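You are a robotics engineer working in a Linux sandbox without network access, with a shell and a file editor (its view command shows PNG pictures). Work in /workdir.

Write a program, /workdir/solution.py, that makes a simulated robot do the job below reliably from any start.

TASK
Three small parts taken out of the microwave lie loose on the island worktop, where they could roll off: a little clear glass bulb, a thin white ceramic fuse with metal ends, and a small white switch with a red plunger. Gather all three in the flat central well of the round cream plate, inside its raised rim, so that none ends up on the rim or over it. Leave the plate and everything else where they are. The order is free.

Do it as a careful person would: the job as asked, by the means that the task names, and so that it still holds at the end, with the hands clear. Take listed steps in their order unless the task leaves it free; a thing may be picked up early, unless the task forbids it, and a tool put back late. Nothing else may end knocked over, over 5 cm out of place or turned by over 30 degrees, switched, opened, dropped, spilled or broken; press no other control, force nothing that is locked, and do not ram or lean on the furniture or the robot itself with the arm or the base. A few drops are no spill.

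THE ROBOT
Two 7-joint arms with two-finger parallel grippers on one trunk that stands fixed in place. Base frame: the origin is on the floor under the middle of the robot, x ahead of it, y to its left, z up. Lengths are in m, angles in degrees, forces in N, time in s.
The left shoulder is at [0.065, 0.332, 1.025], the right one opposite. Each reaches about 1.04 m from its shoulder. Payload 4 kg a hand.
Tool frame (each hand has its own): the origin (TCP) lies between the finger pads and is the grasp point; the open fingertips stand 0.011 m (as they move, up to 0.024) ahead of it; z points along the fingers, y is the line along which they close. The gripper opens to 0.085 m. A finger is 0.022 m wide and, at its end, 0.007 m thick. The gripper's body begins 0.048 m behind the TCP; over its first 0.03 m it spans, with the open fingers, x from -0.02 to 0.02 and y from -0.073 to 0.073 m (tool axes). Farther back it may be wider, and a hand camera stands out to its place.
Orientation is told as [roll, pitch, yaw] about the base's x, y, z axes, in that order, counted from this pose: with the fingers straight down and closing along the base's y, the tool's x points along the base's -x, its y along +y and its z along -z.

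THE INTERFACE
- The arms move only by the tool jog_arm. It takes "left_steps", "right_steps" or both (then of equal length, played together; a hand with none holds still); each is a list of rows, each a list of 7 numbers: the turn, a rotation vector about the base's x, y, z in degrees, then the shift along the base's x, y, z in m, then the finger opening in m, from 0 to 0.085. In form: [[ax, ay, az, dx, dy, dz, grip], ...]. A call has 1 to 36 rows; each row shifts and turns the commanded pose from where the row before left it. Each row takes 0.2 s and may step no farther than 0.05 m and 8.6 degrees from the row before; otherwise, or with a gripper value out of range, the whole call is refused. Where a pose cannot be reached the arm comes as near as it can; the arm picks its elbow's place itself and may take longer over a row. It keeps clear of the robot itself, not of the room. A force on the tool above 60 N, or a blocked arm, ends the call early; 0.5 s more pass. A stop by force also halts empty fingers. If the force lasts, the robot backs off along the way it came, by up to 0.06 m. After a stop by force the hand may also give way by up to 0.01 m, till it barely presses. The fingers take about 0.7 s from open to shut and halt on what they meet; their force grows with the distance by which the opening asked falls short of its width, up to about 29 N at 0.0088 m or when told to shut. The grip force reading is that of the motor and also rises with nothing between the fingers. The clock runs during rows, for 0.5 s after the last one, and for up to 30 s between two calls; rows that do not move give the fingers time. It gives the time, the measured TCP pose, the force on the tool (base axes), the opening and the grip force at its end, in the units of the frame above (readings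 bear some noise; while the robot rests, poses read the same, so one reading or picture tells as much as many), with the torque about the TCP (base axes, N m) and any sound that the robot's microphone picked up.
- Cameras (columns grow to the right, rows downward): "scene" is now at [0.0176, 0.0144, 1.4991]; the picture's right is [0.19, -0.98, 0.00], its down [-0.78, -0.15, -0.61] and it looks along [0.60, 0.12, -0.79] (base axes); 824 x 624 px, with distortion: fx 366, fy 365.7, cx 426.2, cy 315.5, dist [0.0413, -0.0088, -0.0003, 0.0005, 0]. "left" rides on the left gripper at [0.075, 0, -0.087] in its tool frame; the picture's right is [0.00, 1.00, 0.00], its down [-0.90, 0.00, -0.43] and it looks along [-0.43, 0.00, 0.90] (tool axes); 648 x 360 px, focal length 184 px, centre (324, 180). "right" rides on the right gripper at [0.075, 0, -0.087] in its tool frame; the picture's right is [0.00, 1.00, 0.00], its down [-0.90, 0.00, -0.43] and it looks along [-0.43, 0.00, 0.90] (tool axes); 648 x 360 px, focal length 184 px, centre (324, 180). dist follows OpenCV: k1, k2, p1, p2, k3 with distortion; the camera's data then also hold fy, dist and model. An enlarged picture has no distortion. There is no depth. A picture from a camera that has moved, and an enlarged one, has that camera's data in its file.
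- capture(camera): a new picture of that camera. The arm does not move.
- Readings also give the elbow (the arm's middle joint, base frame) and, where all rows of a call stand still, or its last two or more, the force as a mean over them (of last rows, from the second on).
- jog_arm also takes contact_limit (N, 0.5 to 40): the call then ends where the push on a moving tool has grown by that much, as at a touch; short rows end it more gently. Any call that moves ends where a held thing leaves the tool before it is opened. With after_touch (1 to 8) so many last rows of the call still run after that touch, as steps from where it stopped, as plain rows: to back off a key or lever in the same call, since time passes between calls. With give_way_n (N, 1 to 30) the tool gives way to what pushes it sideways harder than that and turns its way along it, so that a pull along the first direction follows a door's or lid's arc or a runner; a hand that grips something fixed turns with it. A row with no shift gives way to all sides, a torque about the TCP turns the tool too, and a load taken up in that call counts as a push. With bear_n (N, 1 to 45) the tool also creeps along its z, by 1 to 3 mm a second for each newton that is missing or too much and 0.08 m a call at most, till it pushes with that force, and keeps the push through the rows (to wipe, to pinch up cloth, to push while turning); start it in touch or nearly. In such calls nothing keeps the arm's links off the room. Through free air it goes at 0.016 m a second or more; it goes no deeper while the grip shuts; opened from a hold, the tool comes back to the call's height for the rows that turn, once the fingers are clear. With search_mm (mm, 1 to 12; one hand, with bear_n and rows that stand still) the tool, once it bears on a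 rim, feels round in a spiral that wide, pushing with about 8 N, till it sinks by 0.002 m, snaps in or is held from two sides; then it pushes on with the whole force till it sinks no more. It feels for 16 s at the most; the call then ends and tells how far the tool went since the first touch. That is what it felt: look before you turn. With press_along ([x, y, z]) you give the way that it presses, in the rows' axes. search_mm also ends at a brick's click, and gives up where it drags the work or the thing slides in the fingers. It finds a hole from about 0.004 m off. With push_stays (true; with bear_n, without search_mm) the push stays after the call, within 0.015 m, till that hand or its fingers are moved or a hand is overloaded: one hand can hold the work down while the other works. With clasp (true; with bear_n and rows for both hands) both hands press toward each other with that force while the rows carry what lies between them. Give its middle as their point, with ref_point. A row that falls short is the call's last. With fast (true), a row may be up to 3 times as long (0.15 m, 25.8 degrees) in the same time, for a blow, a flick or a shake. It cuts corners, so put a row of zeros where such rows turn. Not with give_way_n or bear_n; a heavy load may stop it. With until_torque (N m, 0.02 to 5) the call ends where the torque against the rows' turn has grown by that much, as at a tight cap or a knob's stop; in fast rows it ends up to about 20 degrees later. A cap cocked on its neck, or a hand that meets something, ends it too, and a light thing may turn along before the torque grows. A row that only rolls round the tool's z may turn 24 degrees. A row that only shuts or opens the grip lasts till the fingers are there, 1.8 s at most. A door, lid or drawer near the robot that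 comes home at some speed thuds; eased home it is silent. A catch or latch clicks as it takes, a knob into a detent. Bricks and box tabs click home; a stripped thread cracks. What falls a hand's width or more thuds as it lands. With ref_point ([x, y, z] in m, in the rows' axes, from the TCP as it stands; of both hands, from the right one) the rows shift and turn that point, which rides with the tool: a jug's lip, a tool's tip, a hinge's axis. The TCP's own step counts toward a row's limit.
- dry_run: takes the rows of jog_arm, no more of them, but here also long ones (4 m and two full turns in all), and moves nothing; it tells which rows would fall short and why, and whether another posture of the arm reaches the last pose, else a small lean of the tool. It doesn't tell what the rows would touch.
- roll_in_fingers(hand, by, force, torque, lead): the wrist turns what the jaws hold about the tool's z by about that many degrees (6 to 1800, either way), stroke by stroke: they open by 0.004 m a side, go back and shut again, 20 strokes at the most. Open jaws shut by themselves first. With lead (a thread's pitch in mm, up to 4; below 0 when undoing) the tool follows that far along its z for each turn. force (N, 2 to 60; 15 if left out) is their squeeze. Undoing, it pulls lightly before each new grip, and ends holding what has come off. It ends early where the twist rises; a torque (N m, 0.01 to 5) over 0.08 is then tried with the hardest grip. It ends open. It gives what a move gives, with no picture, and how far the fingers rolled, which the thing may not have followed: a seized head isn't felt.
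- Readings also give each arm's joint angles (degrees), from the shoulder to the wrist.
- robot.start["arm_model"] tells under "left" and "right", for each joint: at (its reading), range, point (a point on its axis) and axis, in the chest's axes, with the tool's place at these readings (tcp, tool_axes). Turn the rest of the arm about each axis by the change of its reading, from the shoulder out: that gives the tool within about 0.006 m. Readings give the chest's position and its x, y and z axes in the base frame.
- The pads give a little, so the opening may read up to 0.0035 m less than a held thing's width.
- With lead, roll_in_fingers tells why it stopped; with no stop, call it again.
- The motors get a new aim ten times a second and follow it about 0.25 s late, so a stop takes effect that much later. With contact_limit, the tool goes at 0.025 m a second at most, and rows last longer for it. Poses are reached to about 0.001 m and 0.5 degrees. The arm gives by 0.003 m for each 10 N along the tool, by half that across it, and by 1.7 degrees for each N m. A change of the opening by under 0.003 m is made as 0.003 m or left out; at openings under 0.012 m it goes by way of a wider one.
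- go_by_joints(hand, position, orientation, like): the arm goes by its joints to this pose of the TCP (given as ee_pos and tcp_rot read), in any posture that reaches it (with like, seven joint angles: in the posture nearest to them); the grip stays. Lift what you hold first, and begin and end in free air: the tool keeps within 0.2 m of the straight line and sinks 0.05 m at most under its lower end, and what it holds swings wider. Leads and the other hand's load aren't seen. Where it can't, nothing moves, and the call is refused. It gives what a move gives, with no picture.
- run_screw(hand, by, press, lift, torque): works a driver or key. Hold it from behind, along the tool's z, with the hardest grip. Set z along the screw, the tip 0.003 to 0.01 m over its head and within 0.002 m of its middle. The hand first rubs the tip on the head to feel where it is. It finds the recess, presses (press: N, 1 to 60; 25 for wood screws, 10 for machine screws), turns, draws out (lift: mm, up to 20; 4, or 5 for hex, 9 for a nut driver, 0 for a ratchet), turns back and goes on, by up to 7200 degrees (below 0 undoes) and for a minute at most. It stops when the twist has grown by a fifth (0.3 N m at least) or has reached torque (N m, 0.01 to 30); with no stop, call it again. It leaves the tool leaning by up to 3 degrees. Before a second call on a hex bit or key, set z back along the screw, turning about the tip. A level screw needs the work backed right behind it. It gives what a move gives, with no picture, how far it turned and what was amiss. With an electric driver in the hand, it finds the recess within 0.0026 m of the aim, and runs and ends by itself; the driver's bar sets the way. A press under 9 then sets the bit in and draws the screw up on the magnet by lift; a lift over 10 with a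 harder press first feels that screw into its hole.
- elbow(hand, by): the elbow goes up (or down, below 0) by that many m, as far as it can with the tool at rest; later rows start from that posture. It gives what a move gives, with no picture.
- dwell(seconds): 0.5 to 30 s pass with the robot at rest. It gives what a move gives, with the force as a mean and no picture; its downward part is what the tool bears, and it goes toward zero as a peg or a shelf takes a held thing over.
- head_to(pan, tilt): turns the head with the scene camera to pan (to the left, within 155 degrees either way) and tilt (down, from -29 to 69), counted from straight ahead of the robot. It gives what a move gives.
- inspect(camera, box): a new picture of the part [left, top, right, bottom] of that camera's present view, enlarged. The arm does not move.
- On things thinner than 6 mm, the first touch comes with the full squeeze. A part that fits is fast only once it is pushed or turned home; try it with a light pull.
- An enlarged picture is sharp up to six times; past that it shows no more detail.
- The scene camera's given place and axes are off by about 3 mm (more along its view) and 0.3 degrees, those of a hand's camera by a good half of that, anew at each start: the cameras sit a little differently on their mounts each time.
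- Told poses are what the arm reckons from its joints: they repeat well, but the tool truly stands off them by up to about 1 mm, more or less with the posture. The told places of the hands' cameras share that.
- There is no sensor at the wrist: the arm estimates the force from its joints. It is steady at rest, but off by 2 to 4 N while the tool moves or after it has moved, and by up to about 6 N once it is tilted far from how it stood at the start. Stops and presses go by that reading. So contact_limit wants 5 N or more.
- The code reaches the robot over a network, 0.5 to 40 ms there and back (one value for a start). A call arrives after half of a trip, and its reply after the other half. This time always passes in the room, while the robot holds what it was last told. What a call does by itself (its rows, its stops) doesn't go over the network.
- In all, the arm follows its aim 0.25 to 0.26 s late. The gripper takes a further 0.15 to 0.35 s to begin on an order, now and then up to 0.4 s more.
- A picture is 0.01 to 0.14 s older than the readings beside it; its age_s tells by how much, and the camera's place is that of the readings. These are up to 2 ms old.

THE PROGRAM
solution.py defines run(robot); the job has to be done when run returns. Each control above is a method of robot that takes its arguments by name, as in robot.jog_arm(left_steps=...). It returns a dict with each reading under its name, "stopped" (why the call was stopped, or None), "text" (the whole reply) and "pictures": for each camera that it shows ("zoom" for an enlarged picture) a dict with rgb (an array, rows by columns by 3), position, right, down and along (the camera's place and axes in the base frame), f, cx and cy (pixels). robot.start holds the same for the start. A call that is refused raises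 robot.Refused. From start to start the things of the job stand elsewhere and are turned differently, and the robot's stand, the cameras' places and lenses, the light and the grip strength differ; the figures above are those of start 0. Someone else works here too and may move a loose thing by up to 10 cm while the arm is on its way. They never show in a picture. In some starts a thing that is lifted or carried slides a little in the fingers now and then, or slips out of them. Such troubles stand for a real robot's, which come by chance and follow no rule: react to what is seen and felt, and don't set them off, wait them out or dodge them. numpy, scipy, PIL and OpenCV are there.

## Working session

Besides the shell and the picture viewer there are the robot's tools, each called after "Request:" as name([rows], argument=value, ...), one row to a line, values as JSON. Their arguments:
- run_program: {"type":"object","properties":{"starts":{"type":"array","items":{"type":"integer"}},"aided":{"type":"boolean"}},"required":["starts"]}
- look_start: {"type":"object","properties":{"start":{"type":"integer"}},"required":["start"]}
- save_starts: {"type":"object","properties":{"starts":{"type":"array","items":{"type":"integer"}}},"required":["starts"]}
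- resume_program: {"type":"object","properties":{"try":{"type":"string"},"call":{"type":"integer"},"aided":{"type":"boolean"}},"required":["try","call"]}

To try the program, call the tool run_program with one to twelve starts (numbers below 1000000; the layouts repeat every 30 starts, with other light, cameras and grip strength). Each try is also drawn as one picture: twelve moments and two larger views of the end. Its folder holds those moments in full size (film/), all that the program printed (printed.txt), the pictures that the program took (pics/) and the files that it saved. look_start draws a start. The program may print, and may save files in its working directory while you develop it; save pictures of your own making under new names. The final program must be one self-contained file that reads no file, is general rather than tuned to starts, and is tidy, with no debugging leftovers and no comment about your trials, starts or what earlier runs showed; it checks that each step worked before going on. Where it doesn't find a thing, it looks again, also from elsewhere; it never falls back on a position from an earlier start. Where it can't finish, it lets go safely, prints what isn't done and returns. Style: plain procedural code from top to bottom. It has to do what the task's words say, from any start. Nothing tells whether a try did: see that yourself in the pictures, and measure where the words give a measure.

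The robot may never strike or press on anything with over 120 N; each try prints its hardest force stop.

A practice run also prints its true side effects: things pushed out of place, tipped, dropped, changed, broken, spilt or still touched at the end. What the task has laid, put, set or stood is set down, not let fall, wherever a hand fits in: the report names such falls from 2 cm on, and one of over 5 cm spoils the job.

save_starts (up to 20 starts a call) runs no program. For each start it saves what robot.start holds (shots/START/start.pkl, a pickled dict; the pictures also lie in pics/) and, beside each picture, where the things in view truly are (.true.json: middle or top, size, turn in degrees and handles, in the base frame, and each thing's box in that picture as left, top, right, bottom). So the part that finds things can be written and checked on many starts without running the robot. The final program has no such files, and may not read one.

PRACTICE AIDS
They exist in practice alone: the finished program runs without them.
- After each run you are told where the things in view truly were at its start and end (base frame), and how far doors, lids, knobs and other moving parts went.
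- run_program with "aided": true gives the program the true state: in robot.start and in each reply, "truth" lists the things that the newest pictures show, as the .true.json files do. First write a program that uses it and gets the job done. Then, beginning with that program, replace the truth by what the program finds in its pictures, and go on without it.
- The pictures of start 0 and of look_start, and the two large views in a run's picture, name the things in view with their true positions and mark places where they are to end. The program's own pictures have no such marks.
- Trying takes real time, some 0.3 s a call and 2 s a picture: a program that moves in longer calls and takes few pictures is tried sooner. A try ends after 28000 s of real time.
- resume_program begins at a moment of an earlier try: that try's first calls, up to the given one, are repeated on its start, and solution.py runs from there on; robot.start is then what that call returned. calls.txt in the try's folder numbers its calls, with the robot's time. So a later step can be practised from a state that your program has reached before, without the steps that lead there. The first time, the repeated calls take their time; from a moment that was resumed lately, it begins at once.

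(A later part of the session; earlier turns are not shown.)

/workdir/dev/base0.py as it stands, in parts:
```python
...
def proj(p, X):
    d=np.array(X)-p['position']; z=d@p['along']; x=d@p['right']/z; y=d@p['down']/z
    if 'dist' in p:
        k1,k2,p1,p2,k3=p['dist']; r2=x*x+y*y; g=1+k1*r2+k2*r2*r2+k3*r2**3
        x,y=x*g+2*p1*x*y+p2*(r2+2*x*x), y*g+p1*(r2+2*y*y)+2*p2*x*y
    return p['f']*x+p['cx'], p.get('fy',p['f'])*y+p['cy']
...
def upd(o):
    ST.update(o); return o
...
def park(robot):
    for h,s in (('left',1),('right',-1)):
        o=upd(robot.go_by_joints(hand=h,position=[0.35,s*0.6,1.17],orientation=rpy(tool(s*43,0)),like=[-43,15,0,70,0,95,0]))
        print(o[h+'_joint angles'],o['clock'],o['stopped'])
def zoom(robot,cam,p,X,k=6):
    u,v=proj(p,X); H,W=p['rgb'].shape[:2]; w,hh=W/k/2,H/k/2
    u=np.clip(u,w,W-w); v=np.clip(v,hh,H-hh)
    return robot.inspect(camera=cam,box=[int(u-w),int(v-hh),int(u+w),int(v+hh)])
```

View /tmp/a.png

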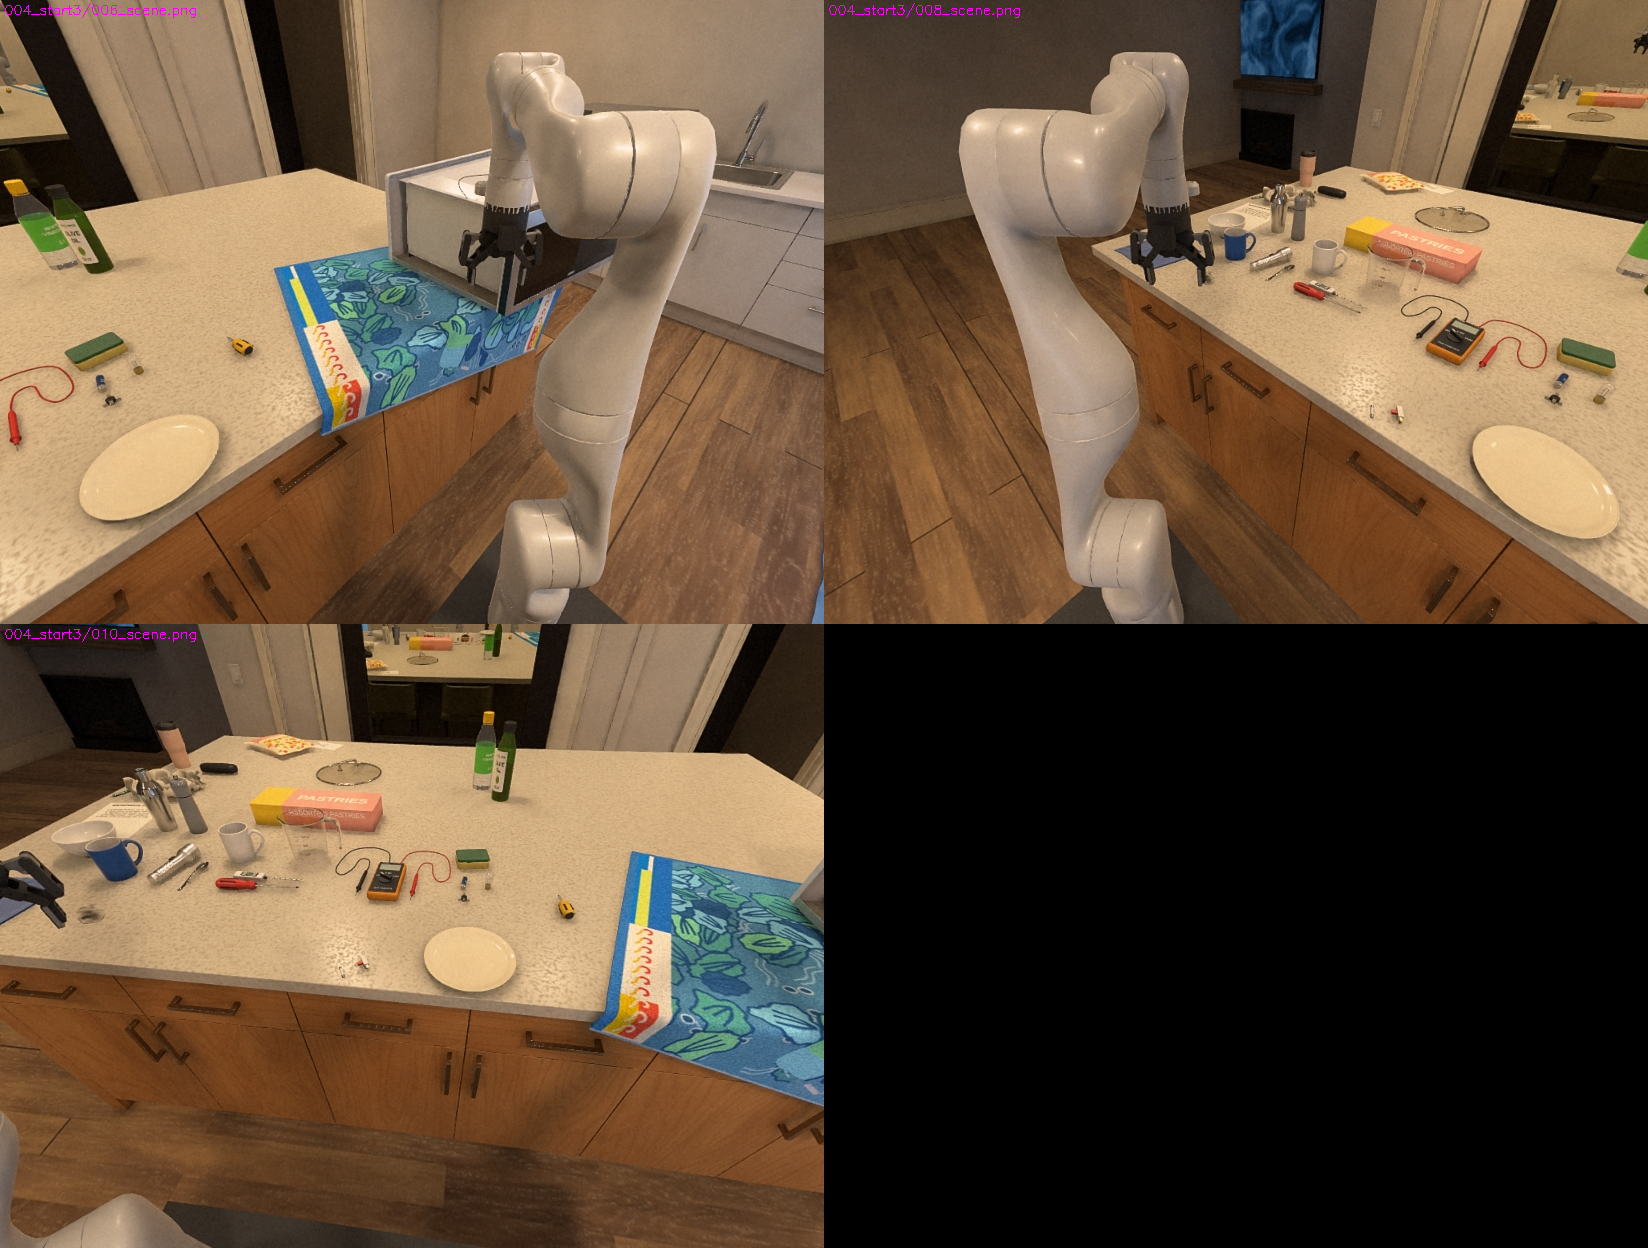

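View /tmp/b.png

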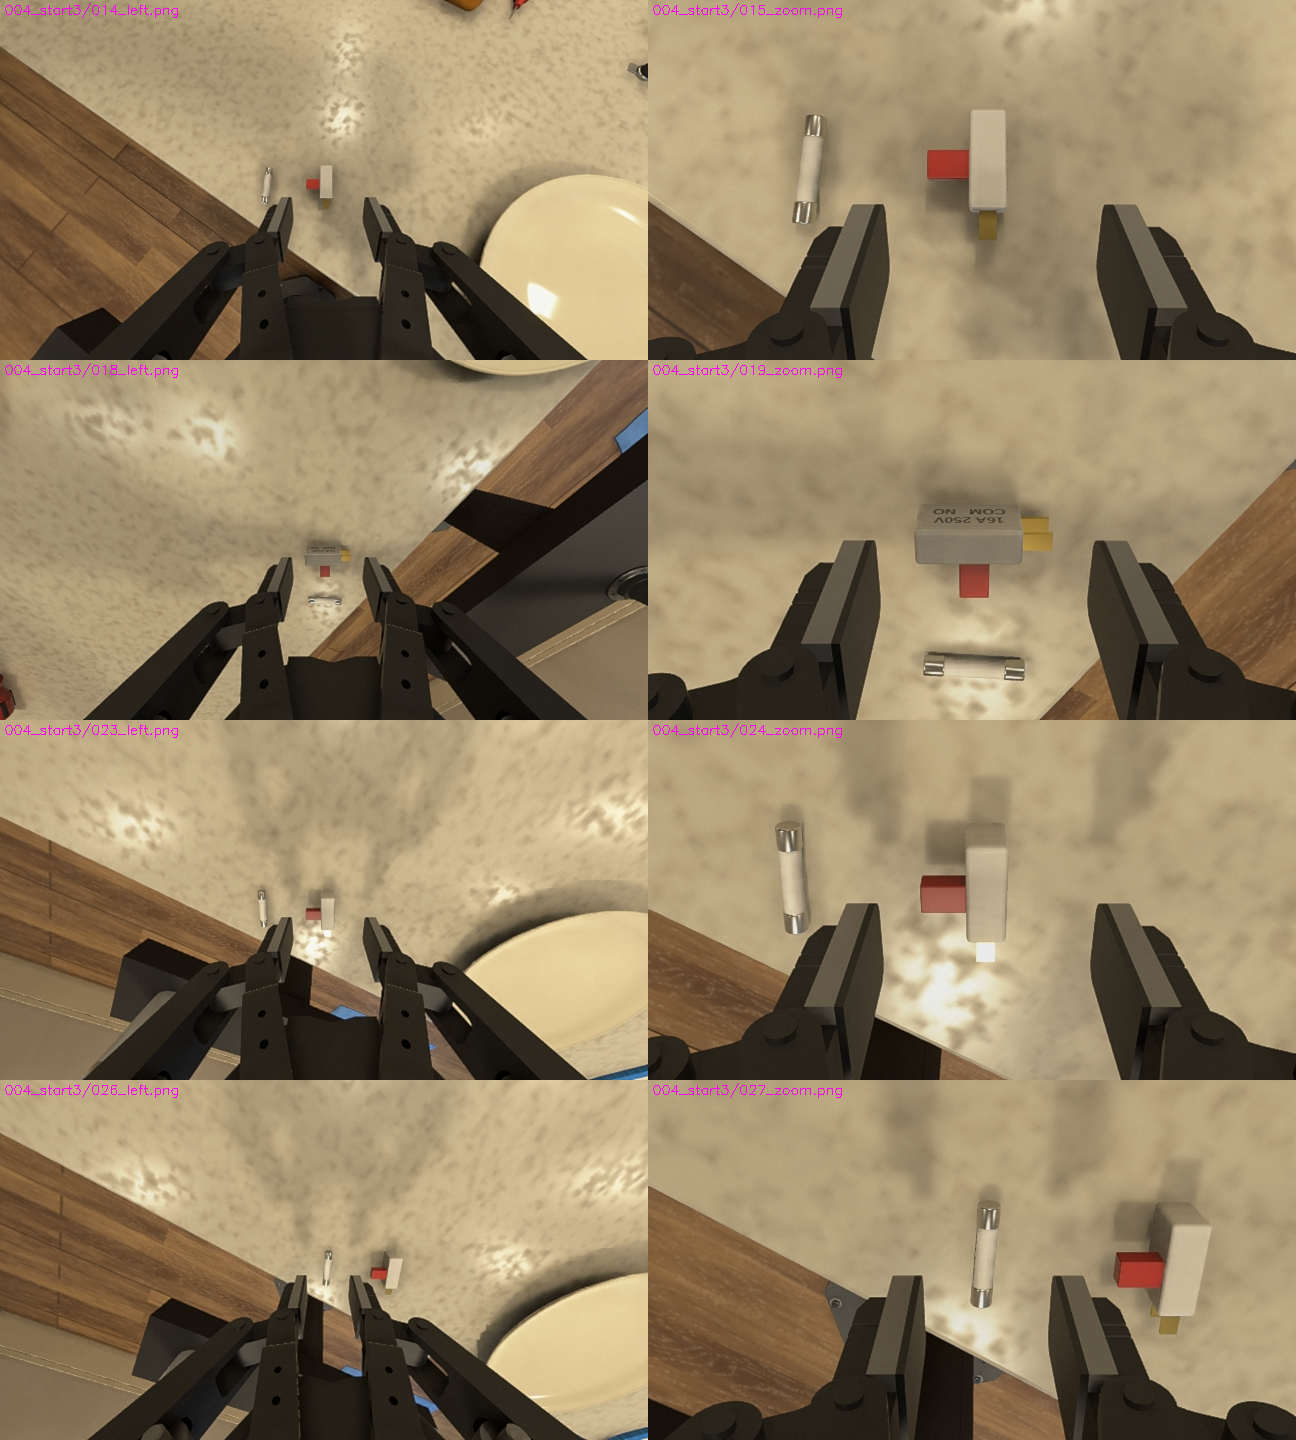

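```bash
cd /workdir; cat > dev/m2.py <<'E'
def run(robot):
    upd(robot.start)
    park(robot)
    robot.head_to(pan=7,tilt=42); o=robot.capture(camera='scene'); p=o['pictures']['scene']
    tr=[o['truth']]
    for x0,x1 in ((0.46,0.78),(0.73,1.10)):
        for y0 in (-0.38,-0.145,0.09,0.325):
            uv=np.array([proj(p,[x,y,z]) for x in (x0,x1) for y in (y0,y0+0.28) for z in (0.915,0.94)])
            z=robot.inspect(camera='scene',box=[*map(int,uv.min(0)),*map(int,uv.max(0))])
            print(z['text'],z['pictures']['zoom']['rgb'].shape); tr.append(z['truth'])
    json.dump(tr,open('truth.json','w'))
E
cat dev/base0.py dev/m2.py > solution.py
```

```text
(no output)
```

Request:
run_program(starts=[60,61,62,63,64,65,66,67,68,69,70,71], aided=true)

```text
start 60: the program ran to its end; ended at 17 s after 12 calls; force stops 0; side effects: none; picture: runs/005_start60/film.png
truly, at the start (base frame, m): oven bulb middle [0.535, -0.153, 0.941], turned -131.0 degrees; side plate top [0.626, 0.174, 0.921], turned 156.0 degrees; ceramic fuse middle [0.53, 0.454, 0.918], turned -55.0 degrees; white door switch middle [0.746, 0.367, 0.923], turned -160.0 degrees; side plate middle [0.626, 0.174, 0.925], turned 156.0 degrees
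truly, at the end (base frame, m): oven bulb middle [0.535, -0.153, 0.941], turned -131.0 degrees; side plate top [0.626, 0.174, 0.921], turned 156.0 degrees; ceramic fuse middle [0.53, 0.454, 0.918], turned -55.0 degrees; white door switch middle [0.746, 0.367, 0.923], turned -160.0 degrees; microwave door middle [0.42, -1.03, 1.075], turned to 6.0 degrees (shut 0.0, open 100.0)
truly, parts that move: microwave door turns from 0 (shut) to 100 (open) degrees: 6 at the start, 6 to 6 on the way, 6 at the end
[-42.6, 11.7, 0.6, 70.5, -0.1, 97.9, 0.2] 8.6 None
[-40.9, 11.4, 3.0, 70.9, -0.6, 97.5, 1.0] 16.1 None
4.24 times; it has an f, cx and cy of its own (626, 824, 3)
4.51 times; it has an f, cx and cy of its own (626, 824, 3)
4.58 times; it has an f, cx and cy of its own (626, 824, 3)
4.02 times; it has an f, cx and cy of its own (626, 824, 3)
5.70 times; it has an f, cx and cy of its own (626, 824, 3)
6.20 times; it has an f, cx and cy of its own (626, 824, 3)
5.86 times; it has an f, cx and cy of its own (626, 824, 3)
5.18 times; it has an f, cx and cy of its own (626, 824, 3)

start 61: the program ran to its end; ended at 18 s after 12 calls; force stops 0; side effects: none; picture: runs/005_start61/film.png
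truly, at the start (base frame, m): oven bulb middle [0.558, -0.2, 0.941], turned -22.0 degrees; side plate top [0.688, 0.003, 0.921], turned 103.0 degrees; ceramic fuse middle [0.644, 0.292, 0.918], turned 118.0 degrees; white door switch middle [0.707, 0.285, 0.923], turned 161.0 degrees; side plate middle [0.688, 0.003, 0.925], turned 103.0 degrees
truly, at the end (base frame, m): oven bulb middle [0.558, -0.2, 0.941], turned -22.0 degrees; side plate top [0.688, 0.003, 0.921], turned 103.0 degrees; ceramic fuse middle [0.644, 0.292, 0.918], turned 118.0 degrees; white door switch middle [0.707, 0.285, 0.923], turned 161.0 degrees
[-41.4, 11.5, 2.5, 70.7, -0.6, 97.7, 1.0] 8.8 None
[-43.8, 11.6, -1.0, 70.7, 0.2, 97.7, -0.1] 16.6 None
5.37 times; it has an f, cx and cy of its own (626, 824, 3)
5.70 times; it has an f, cx and cy of its own (626, 824, 3)
5.80 times; it has an f, cx and cy of its own (626, 824, 3)
5.09 times; it has an f, cx and cy of its own (626, 824, 3)
7.28 times; it has an f, cx and cy of its own (626, 824, 3)
7.84 times; it has an f, cx and cy of its own (626, 824, 3)
7.44 times; it has an f, cx and cy of its own (626, 824, 3)
6.52 times; it has an f, cx and cy of its own (626, 824, 3)

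start 62: the program ran to its end; ended at 18 s after 12 calls; force stops 0; side effects: none; picture: runs/005_start62/film.png
truly, at the start (base frame, m): oven bulb middle [0.821, -0.129, 0.941], turned -115.0 degrees; side plate top [0.635, -0.094, 0.921], turned 135.0 degrees; ceramic fuse middle [0.587, 0.075, 0.918], turned 179.0 degrees; white door switch middle [0.808, 0.4, 0.923], turned 179.0 degrees; side plate middle [0.635, -0.094, 0.925], turned 135.0 degrees
truly, at the end (base frame, m): oven bulb middle [0.821, -0.129, 0.941], turned -115.0 degrees; side plate top [0.635, -0.094, 0.921], turned 135.0 degrees; ceramic fuse middle [0.587, 0.075, 0.918], turned 179.0 degrees; white door switch middle [0.808, 0.4, 0.923], turned 179.0 degrees
[-41.6, 11.6, 2.3, 70.6, -0.5, 97.8, 0.7] 8.2 None
[-41.2, 11.5, 2.6, 70.7, -0.5, 97.8, 0.4] 16.3 None
4.46 times; it has an f, cx and cy of its own (626, 824, 3)
4.75 times; it has an f, cx and cy of its own (626, 824, 3)
4.82 times; it has an f, cx and cy of its own (626, 824, 3)
4.24 times; it has an f, cx and cy of its own (626, 824, 3)
5.98 times; it has an f, cx and cy of its own (626, 824, 3)
6.53 times; it has an f, cx and cy of its own (626, 824, 3)
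6.12 times; it has an f, cx and cy of its own (626, 824, 3)
5.45 times; it has an f, cx and cy of its own (626, 824, 3)

start 63: the program ran to its end; ended at 18 s after 12 calls; force stops 0; side effects: none; picture: runs/005_start63/film.png
truly, at the start (base frame, m): oven bulb middle [0.912, -0.058, 0.941], turned -143.0 degrees; side plate top [0.618, -0.017, 0.921], turned -89.0 degrees; ceramic fuse middle [0.553, 0.252, 0.918], turned -151.0 degrees; white door switch middle [0.58, 0.207, 0.923], turned -147.0 degrees; side plate middle [0.618, -0.017, 0.925], turned -89.0 degrees; white door switch plunger middle [0.576, 0.217, 0.926], slid to -0.0 (shut 0.0, open 0.01)
truly, at the end (base frame, m): oven bulb middle [0.912, -0.058, 0.941], turned -143.0 degrees; side plate top [0.618, -0.017, 0.921], turned -89.0 degrees; ceramic fuse middle [0.553, 0.252, 0.918], turned -151.0 degrees; white door switch middle [0.58, 0.207, 0.923], turned -147.0 degrees
truly, parts that move: white door switch plunger slides from 0 (shut) to 10 (open) mm: -0 at the start, -0 to -0 on the way, -0 at the end
[-42.3, 11.7, 1.1, 70.6, -0.1, 97.8, 0.1] 8.1 None
[-42.9, 11.5, 0.5, 70.8, -0.2, 97.6, 0.3] 15.9 None
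4.42 times; it has an f, cx and cy of its own (626, 824, 3)
4.71 times; it has an f, cx and cy of its own (626, 824, 3)
4.79 times; it has an f, cx and cy of its own (626, 824, 3)
4.20 times; it has an f, cx and cy of its own (626, 824, 3)
5.94 times; it has an f, cx and cy of its own (626, 824, 3)
6.46 times; it has an f, cx and cy of its own (626, 824, 3)
6.12 times; it has an f, cx and cy of its own (626, 824, 3)
5.38 times; it has an f, cx and cy of its own (626, 824, 3)

start 64: the program ran to its end; ended at 18 s after 12 calls; force stops 0; side effects: none; picture: runs/005_start64/film.png
truly, at the start (base frame, m): oven bulb middle [0.721, -0.232, 0.941], turned -36.0 degrees; side plate top [0.701, -0.005, 0.921], turned -170.0 degrees; ceramic fuse middle [0.629, 0.167, 0.918], turned -100.0 degrees; white door switch middle [0.558, 0.052, 0.923], turned 98.0 degrees; side plate middle [0.701, -0.005, 0.925], turned -170.0 degrees
truly, at the end (base frame, m): oven bulb middle [0.721, -0.232, 0.941], turned -36.0 degrees; side plate top [0.701, -0.005, 0.921], turned -170.0 degrees; ceramic fuse middle [0.629, 0.167, 0.918], turned -100.0 degrees; white door switch middle [0.558, 0.052, 0.923], turned 98.0 degrees
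[-43.0, 11.6, 0.5, 70.7, -0.4, 97.7, 0.4] 8.1 None
[-42.7, 11.8, 0.6, 70.3, -0.1, 98.0, 0.1] 16.7 None
5.15 times; it has an f, cx and cy of its own (626, 824, 3)
5.45 times; it has an f, cx and cy of its own (626, 824, 3)
5.52 times; it has an f, cx and cy of its own (626, 824, 3)
4.83 times; it has an f, cx and cy of its own (626, 824, 3)
6.87 times; it has an f, cx and cy of its own (626, 824, 3)
7.47 times; it has an f, cx and cy of its own (626, 824, 3)
7.06 times; it has an f, cx and cy of its own (626, 824, 3)
6.23 times; it has an f, cx and cy of its own (626, 824, 3)

start 65: the program ran to its end; ended at 18 s after 12 calls; force stops 0; side effects: none; picture: runs/005_start65/film.png
truly, at the start (base frame, m): oven bulb middle [0.614, -0.084, 0.941], turned 153.0 degrees; side plate top [0.77, 0.05, 0.921], turned -90.0 degrees; ceramic fuse middle [0.608, 0.138, 0.918], turned -19.0 degrees; white door switch middle [0.697, 0.182, 0.923], turned 52.0 degrees
truly, at the end (base frame, m): oven bulb middle [0.614, -0.084, 0.941], turned 153.0 degrees; side plate top [0.77, 0.05, 0.921], turned -90.0 degrees; ceramic fuse middle [0.608, 0.138, 0.918], turned -19.0 degrees; white door switch middle [0.697, 0.182, 0.923], turned 52.0 degrees
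[-41.5, 11.6, 2.3, 70.6, -0.7, 97.8, 1.0] 8.2 None
[-43.6, 11.7, -0.7, 70.6, 0.2, 97.8, -0.2] 16.2 None
5.28 times; it has an f, cx and cy of its own (626, 824, 3)
5.55 times; it has an f, cx and cy of its own (626, 824, 3)
5.64 times; it has an f, cx and cy of its own (626, 824, 3)
4.97 times; it has an f, cx and cy of its own (626, 824, 3)
7.04 times; it has an f, cx and cy of its own (626, 824, 3)
7.65 times; it has an f, cx and cy of its own (626, 824, 3)
7.19 times; it has an f, cx and cy of its own (626, 824, 3)
6.37 times; it has an f, cx and cy of its own (626, 824, 3)

start 66: the program ran to its end; ended at 18 s after 12 calls; force stops 0; side effects: none; picture: runs/005_start66/film.png
truly, at the start (base frame, m): oven bulb middle [0.951, -0.15, 0.941], turned 115.0 degrees; side plate top [0.72, 0.007, 0.921], turned -143.0 degrees; ceramic fuse middle [0.602, 0.347, 0.918], turned -178.0 degrees; white door switch middle [0.708, 0.392, 0.923], turned -53.0 degrees; side plate middle [0.72, 0.007, 0.925], turned -143.0 degrees
truly, at the end (base frame, m): oven bulb middle [0.951, -0.15, 0.941], turned 115.0 degrees; side plate top [0.72, 0.007, 0.921], turned -143.0 degrees; ceramic fuse middle [0.602, 0.347, 0.918], turned -178.0 degrees; white door switch middle [0.708, 0.392, 0.923], turned -53.0 degrees
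[-42.4, 11.6, 0.6, 70.6, 0.1, 97.8, 0.0] 8.3 None
[-43.0, 11.7, 0.3, 70.4, -0.2, 97.9, 0.1] 16.2 None
5.19 times; it has an f, cx and cy of its own (626, 824, 3)
5.54 times; it has an f, cx and cy of its own (626, 824, 3)
5.60 times; it has an f, cx and cy of its own (626, 824, 3)
4.91 times; it has an f, cx and cy of its own (626, 824, 3)
6.99 times; it has an f, cx and cy of its own (626, 824, 3)
7.56 times; it has an f, cx and cy of its own (626, 824, 3)
7.19 times; it has an f, cx and cy of its own (626, 824, 3)
6.32 times; it has an f, cx and cy of its own (626, 824, 3)

start 67: the program ran to its end; ended at 18 s after 12 calls; force stops 0; side effects: none; picture: runs/005_start67/film.png
truly, at the start (base frame, m): oven bulb middle [0.654, -0.197, 0.941], turned 76.0 degrees; side plate top [0.749, -0.022, 0.921], turned 177.0 degrees; ceramic fuse middle [0.601, -0.025, 0.918], turned -122.0 degrees; white door switch middle [0.731, 0.164, 0.923], turned 160.0 degrees; side plate middle [0.749, -0.022, 0.925], turned 177.0 degrees
truly, at the end (base frame, m): oven bulb middle [0.654, -0.197, 0.941], turned 76.0 degrees; side plate top [0.749, -0.022, 0.921], turned 177.0 degrees; ceramic fuse middle [0.601, -0.025, 0.918], turned -122.0 degrees; white door switch middle [0.731, 0.164, 0.923], turned 160.0 degrees
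[-41.5, 11.7, 2.4, 70.6, -0.6, 97.9, 0.8] 8.2 None
[-43.3, 11.8, -0.1, 70.4, -0.1, 98.0, 0.2] 16.4 None
4.72 times; it has an f, cx and cy of its own (626, 824, 3)
5.01 times; it has an f, cx and cy of its own (626, 824, 3)
5.09 times; it has an f, cx and cy of its own (626, 824, 3)
4.47 times; it has an f, cx and cy of its own (626, 824, 3)
6.34 times; it has an f, cx and cy of its own (626, 824, 3)
6.90 times; it has an f, cx and cy of its own (626, 824, 3)
6.50 times; it has an f, cx and cy of its own (626, 824, 3)
5.72 times; it has an f, cx and cy of its own (626, 824, 3)

start 68: the program ran to its end; ended at 17 s after 12 calls; force stops 0; side effects: none; picture: runs/005_start68/film.png
truly, at the start (base frame, m): oven bulb middle [0.89, -0.026, 0.941], turned -23.0 degrees; side plate top [0.731, 0.139, 0.921], turned 178.0 degrees; ceramic fuse middle [0.65, 0.437, 0.918], turned -177.0 degrees; white door switch middle [0.697, 0.269, 0.923], turned -20.0 degrees
truly, at the end (base frame, m): oven bulb middle [0.89, -0.026, 0.941], turned -23.0 degrees; side plate top [0.731, 0.139, 0.921], turned 178.0 degrees; ceramic fuse middle [0.65, 0.437, 0.918], turned -177.0 degrees; white door switch middle [0.697, 0.269, 0.923], turned -20.0 degrees
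[-42.5, 11.8, 0.8, 70.4, -0.1, 98.1, 0.4] 8.3 None
[-41.8, 11.6, 1.9, 70.6, -0.5, 97.7, 0.6] 16.0 None
5.51 times; it has an f, cx and cy of its own (626, 824, 3)
5.85 times; it has an f, cx and cy of its own (626, 824, 3)
5.92 times; it has an f, cx and cy of its own (626, 824, 3)
5.21 times; it has an f, cx and cy of its own (626, 824, 3)
7.41 times; it has an f, cx and cy of its own (626, 824, 3)
8.15 times; it has an f, cx and cy of its own (626, 824, 3)
7.65 times; it has an f, cx and cy of its own (626, 824, 3)
6.68 times; it has an f, cx and cy of its own (626, 824, 3)

start 69: the program ran to its end; ended at 18 s after 12 calls; force stops 0; side effects: none; picture: runs/005_start69/film.png
truly, at the start (base frame, m): oven bulb middle [0.783, -0.128, 0.941], turned 180.0 degrees; side plate top [0.77, 0.0, 0.921], turned -90.0 degrees; ceramic fuse middle [0.685, 0.149, 0.918], turned 36.0 degrees; white door switch middle [0.796, 0.135, 0.923], turned -152.0 degrees; white door switch plunger middle [0.794, 0.146, 0.926], slid to -0.0 (shut 0.0, open 0.01); side plate middle [0.77, 0.0, 0.925], turned -90.0 degrees
truly, at the end (base frame, m): oven bulb middle [0.783, -0.128, 0.941], turned 180.0 degrees; side plate top [0.77, 0.0, 0.921], turned -90.0 degrees; ceramic fuse middle [0.685, 0.149, 0.918], turned 36.0 degrees; white door switch middle [0.796, 0.135, 0.923], turned -152.0 degrees
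truly, parts that move: white door switch plunger slides from 0 (shut) to 10 (open) mm: -0 at the start, -0 to -0 on the way, -0 at the end
[-42.3, 11.4, 1.2, 70.8, -0.4, 97.6, 0.7] 8.1 None
[-42.9, 11.6, 0.5, 70.6, -0.1, 97.8, 0.5] 16.1 None
4.58 times; it has an f, cx and cy of its own (626, 824, 3)
4.86 times; it has an f, cx and cy of its own (626, 824, 3)
4.94 times; it has an f, cx and cy of its own (626, 824, 3)
4.35 times; it has an f, cx and cy of its own (626, 824, 3)
6.16 times; it has an f, cx and cy of its own (626, 824, 3)
6.67 times; it has an f, cx and cy of its own (626, 824, 3)
6.31 times; it has an f, cx and cy of its own (626, 824, 3)
5.56 times; it has an f, cx and cy of its own (626, 824, 3)

start 70: the program ran to its end; ended at 17 s after 12 calls; force stops 0; side effects: none; picture: runs/005_start70/film.png
truly, at the start (base frame, m): oven bulb middle [0.61, -0.178, 0.941], turned 32.0 degrees; side plate top [0.628, -0.002, 0.921], turned -91.0 degrees; ceramic fuse middle [0.574, 0.354, 0.918], turned 31.0 degrees; white door switch middle [0.755, 0.427, 0.923], turned -110.0 degrees; side plate middle [0.628, -0.002, 0.925], turned -91.0 degrees
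truly, at the end (base frame, m): oven bulb middle [0.61, -0.178, 0.941], turned 32.0 degrees; side plate top [0.628, -0.002, 0.921], turned -91.0 degrees; ceramic fuse middle [0.574, 0.354, 0.918], turned 31.0 degrees; white door switch middle [0.755, 0.427, 0.923], turned -110.0 degrees; microwave door middle [0.42, -1.03, 1.075], turned to 6.0 degrees (shut 0.0, open 100.0)
truly, parts that move: microwave door turns from 0 (shut) to 100 (open) degrees: 6 at the start, 6 to 6 on the way, 6 at the end
[-41.3, 11.6, 2.7, 70.5, -0.8, 98.0, 0.8] 7.9 None
[-42.2, 11.7, 1.5, 70.4, -0.5, 98.0, 0.5] 15.5 None
4.72 times; it has an f, cx and cy of its own (626, 824, 3)
5.01 times; it has an f, cx and cy of its own (626, 824, 3)
5.09 times; it has an f, cx and cy of its own (626, 824, 3)
4.49 times; it has an f, cx and cy of its own (626, 824, 3)
6.35 times; it has an f, cx and cy of its own (626, 824, 3)
6.97 times; it has an f, cx and cy of its own (626, 824, 3)
6.55 times; it has an f, cx and cy of its own (626, 824, 3)
5.76 times; it has an f, cx and cy of its own (626, 824, 3)

start 71: the program ran to its end; ended at 17 s after 12 calls; force stops 0; side effects: none; picture: runs/005_start71/film.png
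truly, at the start (base frame, m): oven bulb middle [0.695, -0.235, 0.941], turned -3.0 degrees; side plate top [0.712, -0.095, 0.921], turned 3.0 degrees; ceramic fuse middle [0.791, 0.215, 0.918], turned -18.0 degrees; white door switch middle [0.624, 0.162, 0.923], turned 63.0 degrees; white door switch plunger middle [0.632, 0.155, 0.926], slid to -0.0 (shut 0.0, open 0.01)
truly, at the end (base frame, m): oven bulb middle [0.695, -0.235, 0.941], turned -3.0 degrees; side plate top [0.712, -0.095, 0.921], turned 3.0 degrees; ceramic fuse middle [0.791, 0.215, 0.918], turned -18.0 degrees; white door switch middle [0.624, 0.162, 0.923], turned 63.0 degrees
truly, parts that move: white door switch plunger slides from 0 (shut) to 10 (open) mm: -0 at the start, -0 to -0 on the way, -0 at the end
[-42.8, 11.6, 0.7, 70.7, -0.4, 97.7, 0.5] 8.0 None
[-41.5, 11.6, 1.9, 70.5, -0.1, 97.9, 0.4] 15.4 None
4.19 times; it has an f, cx and cy of its own (626, 824, 3)
4.41 times; it has an f, cx and cy of its own (626, 824, 3)
4.53 times; it has an f, cx and cy of its own (626, 824, 3)
3.98 times; it has an f, cx and cy of its own (626, 824, 3)
5.62 times; it has an f, cx and cy of its own (626, 824, 3)
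6.09 times; it has an f, cx and cy of its own (626, 824, 3)
5.78 times; it has an f, cx and cy of its own (626, 824, 3)
5.09 times; it has an f, cx and cy of its own (626, 824, 3)
```

```bash
cd /workdir; ls runs; ls runs/*start60 runs/*start60/pics
```

```text
003_start3
004_start3
005_start60
005_start61
005_start62
005_start63
005_start64
005_start65
005_start66
005_start67
005_start68
005_start69
005_start70
005_start71
runs/005_start60:
calls.txt
film
film.png
pics
printed.txt
solution.py
truth.json

runs/005_start60/pics:
000_left.json
000_left.png
000_right.json
000_right.png
000_scene.json
000_scene.png
006_scene.json
006_scene.png
007_zoom.json
007_zoom.png
008_zoom.json
008_zoom.png
009_zoom.json
009_zoom.png
010_zoom.json
010_zoom.png
011_zoom.json
011_zoom.png
012_zoom.json
012_zoom.png
013_zoom.json
013_zoom.png
014_zoom.json
014_zoom.png
```

```bash
cd /workdir; sed -i "s/print(z\['text'\],z\['pictures'\]\['zoom'\]\['rgb'\].shape); //" dev/m2.py; sed -i "s/        print(o\[h+'_joint angles'\],o\['clock'\],o\['stopped'\])//" dev/base0.py; cat dev/base0.py dev/m2.py > solution.py
```

```text
(no output)
```

Request:
run_program(starts=[72,73,74,75,76,77,78,79,80,81,82,83], aided=true)

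```text
start 72: the program ran to its end; ended at 18 s after 12 calls; force stops 0; side effects: none; picture: runs/006_start72/film.png
truly, at the start (base frame, m): oven bulb middle [0.586, -0.137, 0.941], turned 128.0 degrees; side plate top [0.681, 0.071, 0.921], turned 49.0 degrees; ceramic fuse middle [0.672, 0.285, 0.918], turned -28.0 degrees; white door switch middle [0.908, 0.131, 0.923], turned 153.0 degrees; side plate middle [0.681, 0.071, 0.925], turned 49.0 degrees
truly, at the end (base frame, m): oven bulb middle [0.586, -0.137, 0.941], turned 128.0 degrees; side plate top [0.681, 0.071, 0.921], turned 49.0 degrees; ceramic fuse middle [0.672, 0.285, 0.918], turned -28.0 degrees; white door switch middle [0.908, 0.131, 0.923], turned 153.0 degrees

start 73: the program ran to its end; ended at 17 s after 12 calls; force stops 0; side effects: none; picture: runs/006_start73/film.png
truly, at the start (base frame, m): oven bulb middle [0.933, -0.082, 0.941], turned 27.0 degrees; side plate top [0.679, -0.105, 0.921], turned 28.0 degrees; ceramic fuse middle [0.638, 0.065, 0.918], turned 178.0 degrees; white door switch middle [0.63, 0.112, 0.923], turned 73.0 degrees; side plate middle [0.679, -0.105, 0.925], turned 28.0 degrees
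truly, at the end (base frame, m): oven bulb middle [0.933, -0.082, 0.941], turned 27.0 degrees; side plate top [0.679, -0.105, 0.921], turned 28.0 degrees; ceramic fuse middle [0.638, 0.065, 0.918], turned 178.0 degrees; white door switch middle [0.63, 0.112, 0.923], turned 73.0 degrees

start 74: the program ran to its end; ended at 18 s after 12 calls; force stops 0; side effects: none; picture: runs/006_start74/film.png
truly, at the start (base frame, m): oven bulb middle [0.626, -0.06, 0.941], turned 13.0 degrees; side plate top [0.758, 0.0, 0.921], turned 178.0 degrees; ceramic fuse middle [0.787, 0.311, 0.918], turned -146.0 degrees; white door switch middle [0.888, 0.286, 0.923], turned 82.0 degrees
truly, at the end (base frame, m): oven bulb middle [0.626, -0.06, 0.941], turned 13.0 degrees; side plate top [0.758, 0.0, 0.921], turned 178.0 degrees; ceramic fuse middle [0.787, 0.311, 0.918], turned -146.0 degrees; white door switch middle [0.888, 0.286, 0.923], turned 82.0 degrees

start 75: the program ran to its end; ended at 17 s after 12 calls; force stops 0; side effects: none; picture: runs/006_start75/film.png
truly, at the start (base frame, m): oven bulb middle [0.761, -0.215, 0.941], turned 125.0 degrees; side plate top [0.725, -0.022, 0.921], turned 1.0 degrees; ceramic fuse middle [0.646, 0.136, 0.918], turned 101.0 degrees; white door switch middle [0.684, 0.309, 0.923], turned -23.0 degrees
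truly, at the end (base frame, m): oven bulb middle [0.761, -0.215, 0.941], turned 125.0 degrees; side plate top [0.725, -0.022, 0.921], turned 1.0 degrees; ceramic fuse middle [0.646, 0.136, 0.918], turned 101.0 degrees; white door switch middle [0.684, 0.309, 0.923], turned -23.0 degrees

start 76: the program ran to its end; ended at 17 s after 12 calls; force stops 0; side effects: none; picture: runs/006_start76/film.png
truly, at the start (base frame, m): oven bulb middle [0.848, -0.063, 0.941], turned 70.0 degrees; side plate top [0.648, 0.005, 0.921], turned 13.0 degrees; white door switch middle [0.609, 0.371, 0.923], turned 122.0 degrees; beach towel middle [0.693, -0.848, 0.878], its own corners [[0.508, -0.263, 0.871], [0.509, -1.19, 0.552], [0.847, -1.356, 0.836], [1.165, -0.503, 0.918]], 70% lying open
truly, at the end (base frame, m): oven bulb middle [0.848, -0.063, 0.941], turned 70.0 degrees; side plate top [0.648, 0.005, 0.921], turned 13.0 degrees; ceramic fuse middle [0.686, 0.386, 0.918], turned -75.0 degrees; white door switch middle [0.609, 0.371, 0.923], turned 122.0 degrees
truly, parts that move: white door switch plunger slides from 0 (shut) to 10 (open) mm: -0 at the start, -0 to -0 on the way, -0 at the end

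start 77: the program ran to its end; ended at 18 s after 12 calls; force stops 0; side effects: none; picture: runs/006_start77/film.png
truly, at the start (base frame, m): oven bulb middle [0.621, -0.031, 0.941], turned 88.0 degrees; side plate top [0.748, -0.081, 0.921], turned 92.0 degrees; ceramic fuse middle [0.646, 0.192, 0.918], turned 97.0 degrees; side plate middle [0.748, -0.081, 0.925], turned 92.0 degrees
truly, at the end (base frame, m): oven bulb middle [0.621, -0.031, 0.941], turned 88.0 degrees; side plate top [0.748, -0.081, 0.921], turned 92.0 degrees; ceramic fuse middle [0.646, 0.192, 0.918], turned 97.0 degrees; white door switch middle [0.833, 0.297, 0.923], turned -10.0 degrees

start 78: the program ran to its end; ended at 18 s after 12 calls; force stops 0; side effects: none; picture: runs/006_start78/film.png
truly, at the start (base frame, m): oven bulb middle [0.877, -0.041, 0.941], turned 71.0 degrees; side plate top [0.702, 0.023, 0.921], turned 147.0 degrees; ceramic fuse middle [0.588, 0.388, 0.918], turned 74.0 degrees; white door switch middle [0.855, 0.322, 0.923], turned 7.0 degrees
truly, at the end (base frame, m): oven bulb middle [0.877, -0.041, 0.941], turned 71.0 degrees; side plate top [0.702, 0.023, 0.921], turned 147.0 degrees; ceramic fuse middle [0.588, 0.388, 0.918], turned 74.0 degrees; white door switch middle [0.855, 0.322, 0.923], turned 7.0 degrees

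start 79: the program ran to its end; ended at 17 s after 12 calls; force stops 0; side effects: none; picture: runs/006_start79/film.png
truly, at the start (base frame, m): oven bulb middle [0.698, -0.145, 0.941], turned -80.0 degrees; side plate top [0.733, 0.013, 0.921], turned 109.0 degrees; white door switch middle [0.865, 0.318, 0.923], turned -75.0 degrees
truly, at the end (base frame, m): oven bulb middle [0.698, -0.145, 0.941], turned -80.0 degrees; side plate top [0.733, 0.013, 0.921], turned 109.0 degrees; ceramic fuse middle [0.812, 0.34, 0.918], turned -165.0 degrees; white door switch middle [0.865, 0.318, 0.923], turned -75.0 degrees

start 80: the program ran to its end; ended at 18 s after 12 calls; force stops 0; side effects: none; picture: runs/006_start80/film.png
truly, at the start (base frame, m): oven bulb middle [0.907, -0.212, 0.941], turned 145.0 degrees; side plate top [0.661, -0.028, 0.921], turned 133.0 degrees; ceramic fuse middle [0.729, 0.156, 0.918], turned 106.0 degrees; white door switch middle [0.839, 0.299, 0.923], turned 126.0 degrees; side plate middle [0.661, -0.028, 0.925], turned 133.0 degrees
truly, at the end (base frame, m): oven bulb middle [0.907, -0.212, 0.941], turned 145.0 degrees; side plate top [0.661, -0.028, 0.921], turned 133.0 degrees; ceramic fuse middle [0.729, 0.156, 0.918], turned 106.0 degrees; white door switch middle [0.839, 0.299, 0.923], turned 126.0 degrees

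start 81: the program ran to its end; ended at 17 s after 12 calls; force stops 0; side effects: none; picture: runs/006_start81/film.png
truly, at the start (base frame, m): oven bulb middle [0.654, -0.227, 0.941], turned 67.0 degrees; side plate top [0.741, -0.015, 0.921], turned 96.0 degrees; ceramic fuse middle [0.596, 0.343, 0.918], turned -84.0 degrees; white door switch middle [0.663, 0.132, 0.923], turned -103.0 degrees; white door switch plunger middle [0.653, 0.137, 0.926], slid to -0.0 (shut 0.0, open 0.01)
truly, at the end (base frame, m): oven bulb middle [0.654, -0.227, 0.941], turned 67.0 degrees; side plate top [0.741, -0.015, 0.921], turned 96.0 degrees; ceramic fuse middle [0.596, 0.343, 0.918], turned -84.0 degrees; white door switch middle [0.663, 0.132, 0.923], turned -103.0 degrees
truly, parts that move: white door switch plunger slides from 0 (shut) to 10 (open) mm: -0 at the start, -0 to -0 on the way, -0 at the end

start 82: the program ran to its end; ended at 18 s after 12 calls; force stops 0; side effects: none; picture: runs/006_start82/film.png
truly, at the start (base frame, m): oven bulb middle [0.66, -0.211, 0.941], turned -165.0 degrees; side plate top [0.646, -0.046, 0.921], turned 145.0 degrees; ceramic fuse middle [0.673, 0.254, 0.918], turned -49.0 degrees; white door switch middle [0.554, 0.282, 0.923], turned -14.0 degrees; white door switch plunger middle [0.549, 0.272, 0.926], slid to -0.0 (shut 0.0, open 0.01)
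truly, at the end (base frame, m): oven bulb middle [0.66, -0.211, 0.941], turned -165.0 degrees; side plate top [0.646, -0.046, 0.921], turned 145.0 degrees; ceramic fuse middle [0.673, 0.254, 0.918], turned -49.0 degrees; white door switch middle [0.554, 0.282, 0.923], turned -14.0 degrees
truly, parts that move: white door switch plunger slides from 0 (shut) to 10 (open) mm: -0 at the start, -0 to -0 on the way, -0 at the end

start 83: the program ran to its end; ended at 18 s after 12 calls; force stops 0; side effects: none; picture: runs/006_start83/film.png
truly, at the start (base frame, m): oven bulb middle [0.68, -0.241, 0.941], turned 168.0 degrees; side plate top [0.743, -0.092, 0.921], turned 81.0 degrees; ceramic fuse middle [0.722, 0.2, 0.918], turned 133.0 degrees; white door switch middle [0.779, 0.285, 0.923], turned -88.0 degrees
truly, at the end (base frame, m): oven bulb middle [0.68, -0.241, 0.941], turned 168.0 degrees; side plate top [0.743, -0.092, 0.921], turned 81.0 degrees; ceramic fuse middle [0.722, 0.2, 0.918], turned 133.0 degrees; white door switch middle [0.779, 0.285, 0.923], turned -88.0 degrees
```

Request:
run_program(starts=[84,85,86,87,88,89], aided=true)

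```text
start 84: the program ran to its end; ended at 17 s after 12 calls; force stops 0; side effects: none; picture: runs/007_start84/film.png
truly, at the start (base frame, m): oven bulb middle [0.662, -0.026, 0.941], turned 116.0 degrees; side plate top [0.798, -0.041, 0.921], turned 84.0 degrees; white door switch middle [0.696, 0.216, 0.923], turned -49.0 degrees
truly, at the end (base frame, m): oven bulb middle [0.662, -0.026, 0.941], turned 116.0 degrees; side plate top [0.798, -0.041, 0.921], turned 84.0 degrees; ceramic fuse middle [0.676, 0.408, 0.918], turned 8.0 degrees; white door switch middle [0.696, 0.216, 0.923], turned -49.0 degrees

start 85: the program ran to its end; ended at 18 s after 12 calls; force stops 0; side effects: none; picture: runs/007_start85/film.png
truly, at the start (base frame, m): oven bulb middle [0.97, -0.118, 0.941], turned 55.0 degrees; side plate top [0.786, -0.016, 0.921], turned -100.0 degrees; ceramic fuse middle [0.798, 0.132, 0.918], turned 141.0 degrees; white door switch middle [0.942, 0.418, 0.923], turned 19.0 degrees
truly, at the end (base frame, m): oven bulb middle [0.97, -0.118, 0.941], turned 55.0 degrees; side plate top [0.786, -0.016, 0.921], turned -100.0 degrees; ceramic fuse middle [0.798, 0.132, 0.918], turned 141.0 degrees; white door switch middle [0.942, 0.418, 0.923], turned 19.0 degrees

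start 86: the program ran to its end; ended at 18 s after 12 calls; force stops 0; side effects: none; picture: runs/007_start86/film.png
truly, at the start (base frame, m): oven bulb middle [0.603, -0.09, 0.941], turned 29.0 degrees; side plate top [0.77, 0.0, 0.921], turned -90.0 degrees; ceramic fuse middle [0.694, 0.424, 0.918], turned 100.0 degrees; white door switch middle [0.9, 0.073, 0.923], turned -15.0 degrees
truly, at the end (base frame, m): oven bulb middle [0.603, -0.09, 0.941], turned 29.0 degrees; side plate top [0.77, 0.0, 0.921], turned -90.0 degrees; ceramic fuse middle [0.694, 0.424, 0.918], turned 100.0 degrees; white door switch middle [0.9, 0.073, 0.923], turned -15.0 degrees

start 87: the program ran to its end; ended at 17 s after 12 calls; force stops 0; side effects: none; picture: runs/007_start87/film.png
truly, at the start (base frame, m): oven bulb middle [0.595, -0.23, 0.941], turned -106.0 degrees; side plate top [0.671, -0.07, 0.921], turned 118.0 degrees; ceramic fuse middle [0.796, 0.313, 0.918], turned -27.0 degrees; white door switch middle [0.544, 0.151, 0.923], turned -106.0 degrees; white door switch plunger middle [0.534, 0.156, 0.926], slid to -0.0 (shut 0.0, open 0.01)
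truly, at the end (base frame, m): oven bulb middle [0.595, -0.23, 0.941], turned -106.0 degrees; side plate top [0.671, -0.07, 0.921], turned 118.0 degrees; ceramic fuse middle [0.796, 0.313, 0.918], turned -27.0 degrees; white door switch middle [0.544, 0.151, 0.923], turned -106.0 degrees
truly, parts that move: white door switch plunger slides from 0 (shut) to 10 (open) mm: -0 at the start, -0 to -0 on the way, -0 at the end

start 88: the program ran to its end; ended at 18 s after 12 calls; force stops 0; side effects: none; picture: runs/007_start88/film.png
truly, at the start (base frame, m): oven bulb middle [0.629, -0.194, 0.941], turned -153.0 degrees; side plate top [0.665, -0.022, 0.921], turned -84.0 degrees; ceramic fuse middle [0.61, 0.153, 0.918], turned -77.0 degrees; white door switch middle [0.657, 0.381, 0.923], turned -80.0 degrees
truly, at the end (base frame, m): oven bulb middle [0.629, -0.194, 0.941], turned -153.0 degrees; side plate top [0.665, -0.022, 0.921], turned -84.0 degrees; ceramic fuse middle [0.61, 0.153, 0.918], turned -77.0 degrees; white door switch middle [0.657, 0.381, 0.923], turned -80.0 degrees
truly, parts that move: white door switch plunger slides from 0 (shut) to 10 (open) mm: -0 at the start, -0 to -0 on the way, -0 at the end

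start 89: the program ran to its end; ended at 18 s after 12 calls; force stops 0; side effects: none; picture: runs/007_start89/film.png
truly, at the start (base frame, m): oven bulb middle [0.6, -0.137, 0.941], turned -166.0 degrees; side plate top [0.711, 0.033, 0.921], turned -73.0 degrees; white door switch middle [0.711, 0.424, 0.923], turned 165.0 degrees; side plate middle [0.711, 0.033, 0.925], turned -73.0 degrees
truly, at the end (base frame, m): oven bulb middle [0.6, -0.137, 0.941], turned -166.0 degrees; side plate top [0.711, 0.033, 0.921], turned -73.0 degrees; white door switch middle [0.711, 0.424, 0.923], turned 165.0 degrees
```

```bash
cd /workdir; cat > dev/ortho.py <<'E'
import sys,glob,json,cv2,numpy as np
def load(f):
    p=json.load(open(f.replace('.png','.json'))); p={k:(np.array(v) if isinstance(v,list) else v) for k,v in p.items()}
    p['rgb']=cv2.imread(f)[...,::-1].copy(); return p
def ortho(d,s=0.002):
    X,Y=np.meshgrid(np.arange(1.1,0.46,-s),np.arange(0.6,-0.38,-s),indexing='ij')
    P=np.stack([X,Y,X*0+0.915],-1); out=np.zeros(P.shape,np.uint8)
    for f in sorted(glob.glob(d+'/pics/*zoom.png'))[:8]:
        p=load(f); D=P-p['position']; z=D@p['along']; u=p['f']*(D@p['right'])/z+p['cx']; v=p['f']*(D@p['down'])/z+p['cy']
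        m=(u>0)&(v>0)&(u<823)&(v<623)
        im=cv2.remap(cv2.GaussianBlur(p['rgb'],(0,0),1.2),u.astype('f4'),v.astype('f4'),1); out[m]=im[m]
    return out[...,::-1].copy()
if __name__=='__main__':
    ims=[]
    for s in range(int(sys.argv[1]),int(sys.argv[2])):
        d=glob.glob(f'runs/00[5-7]_start{s}')[0]; i=ortho(d); cv2.putText(i,str(s%30),(4,20),0,0.7,(255,0,255),2); ims.append(i)
    cv2.imwrite(sys.argv[3],np.vstack([np.hstack(ims[k:k+3]) for k in range(0,len(ims),3)]))
E
python3 dev/ortho.py 60 75 /tmp/a.png; python3 dev/ortho.py 75 90 /tmp/b.png
```

```text
(no output)
```

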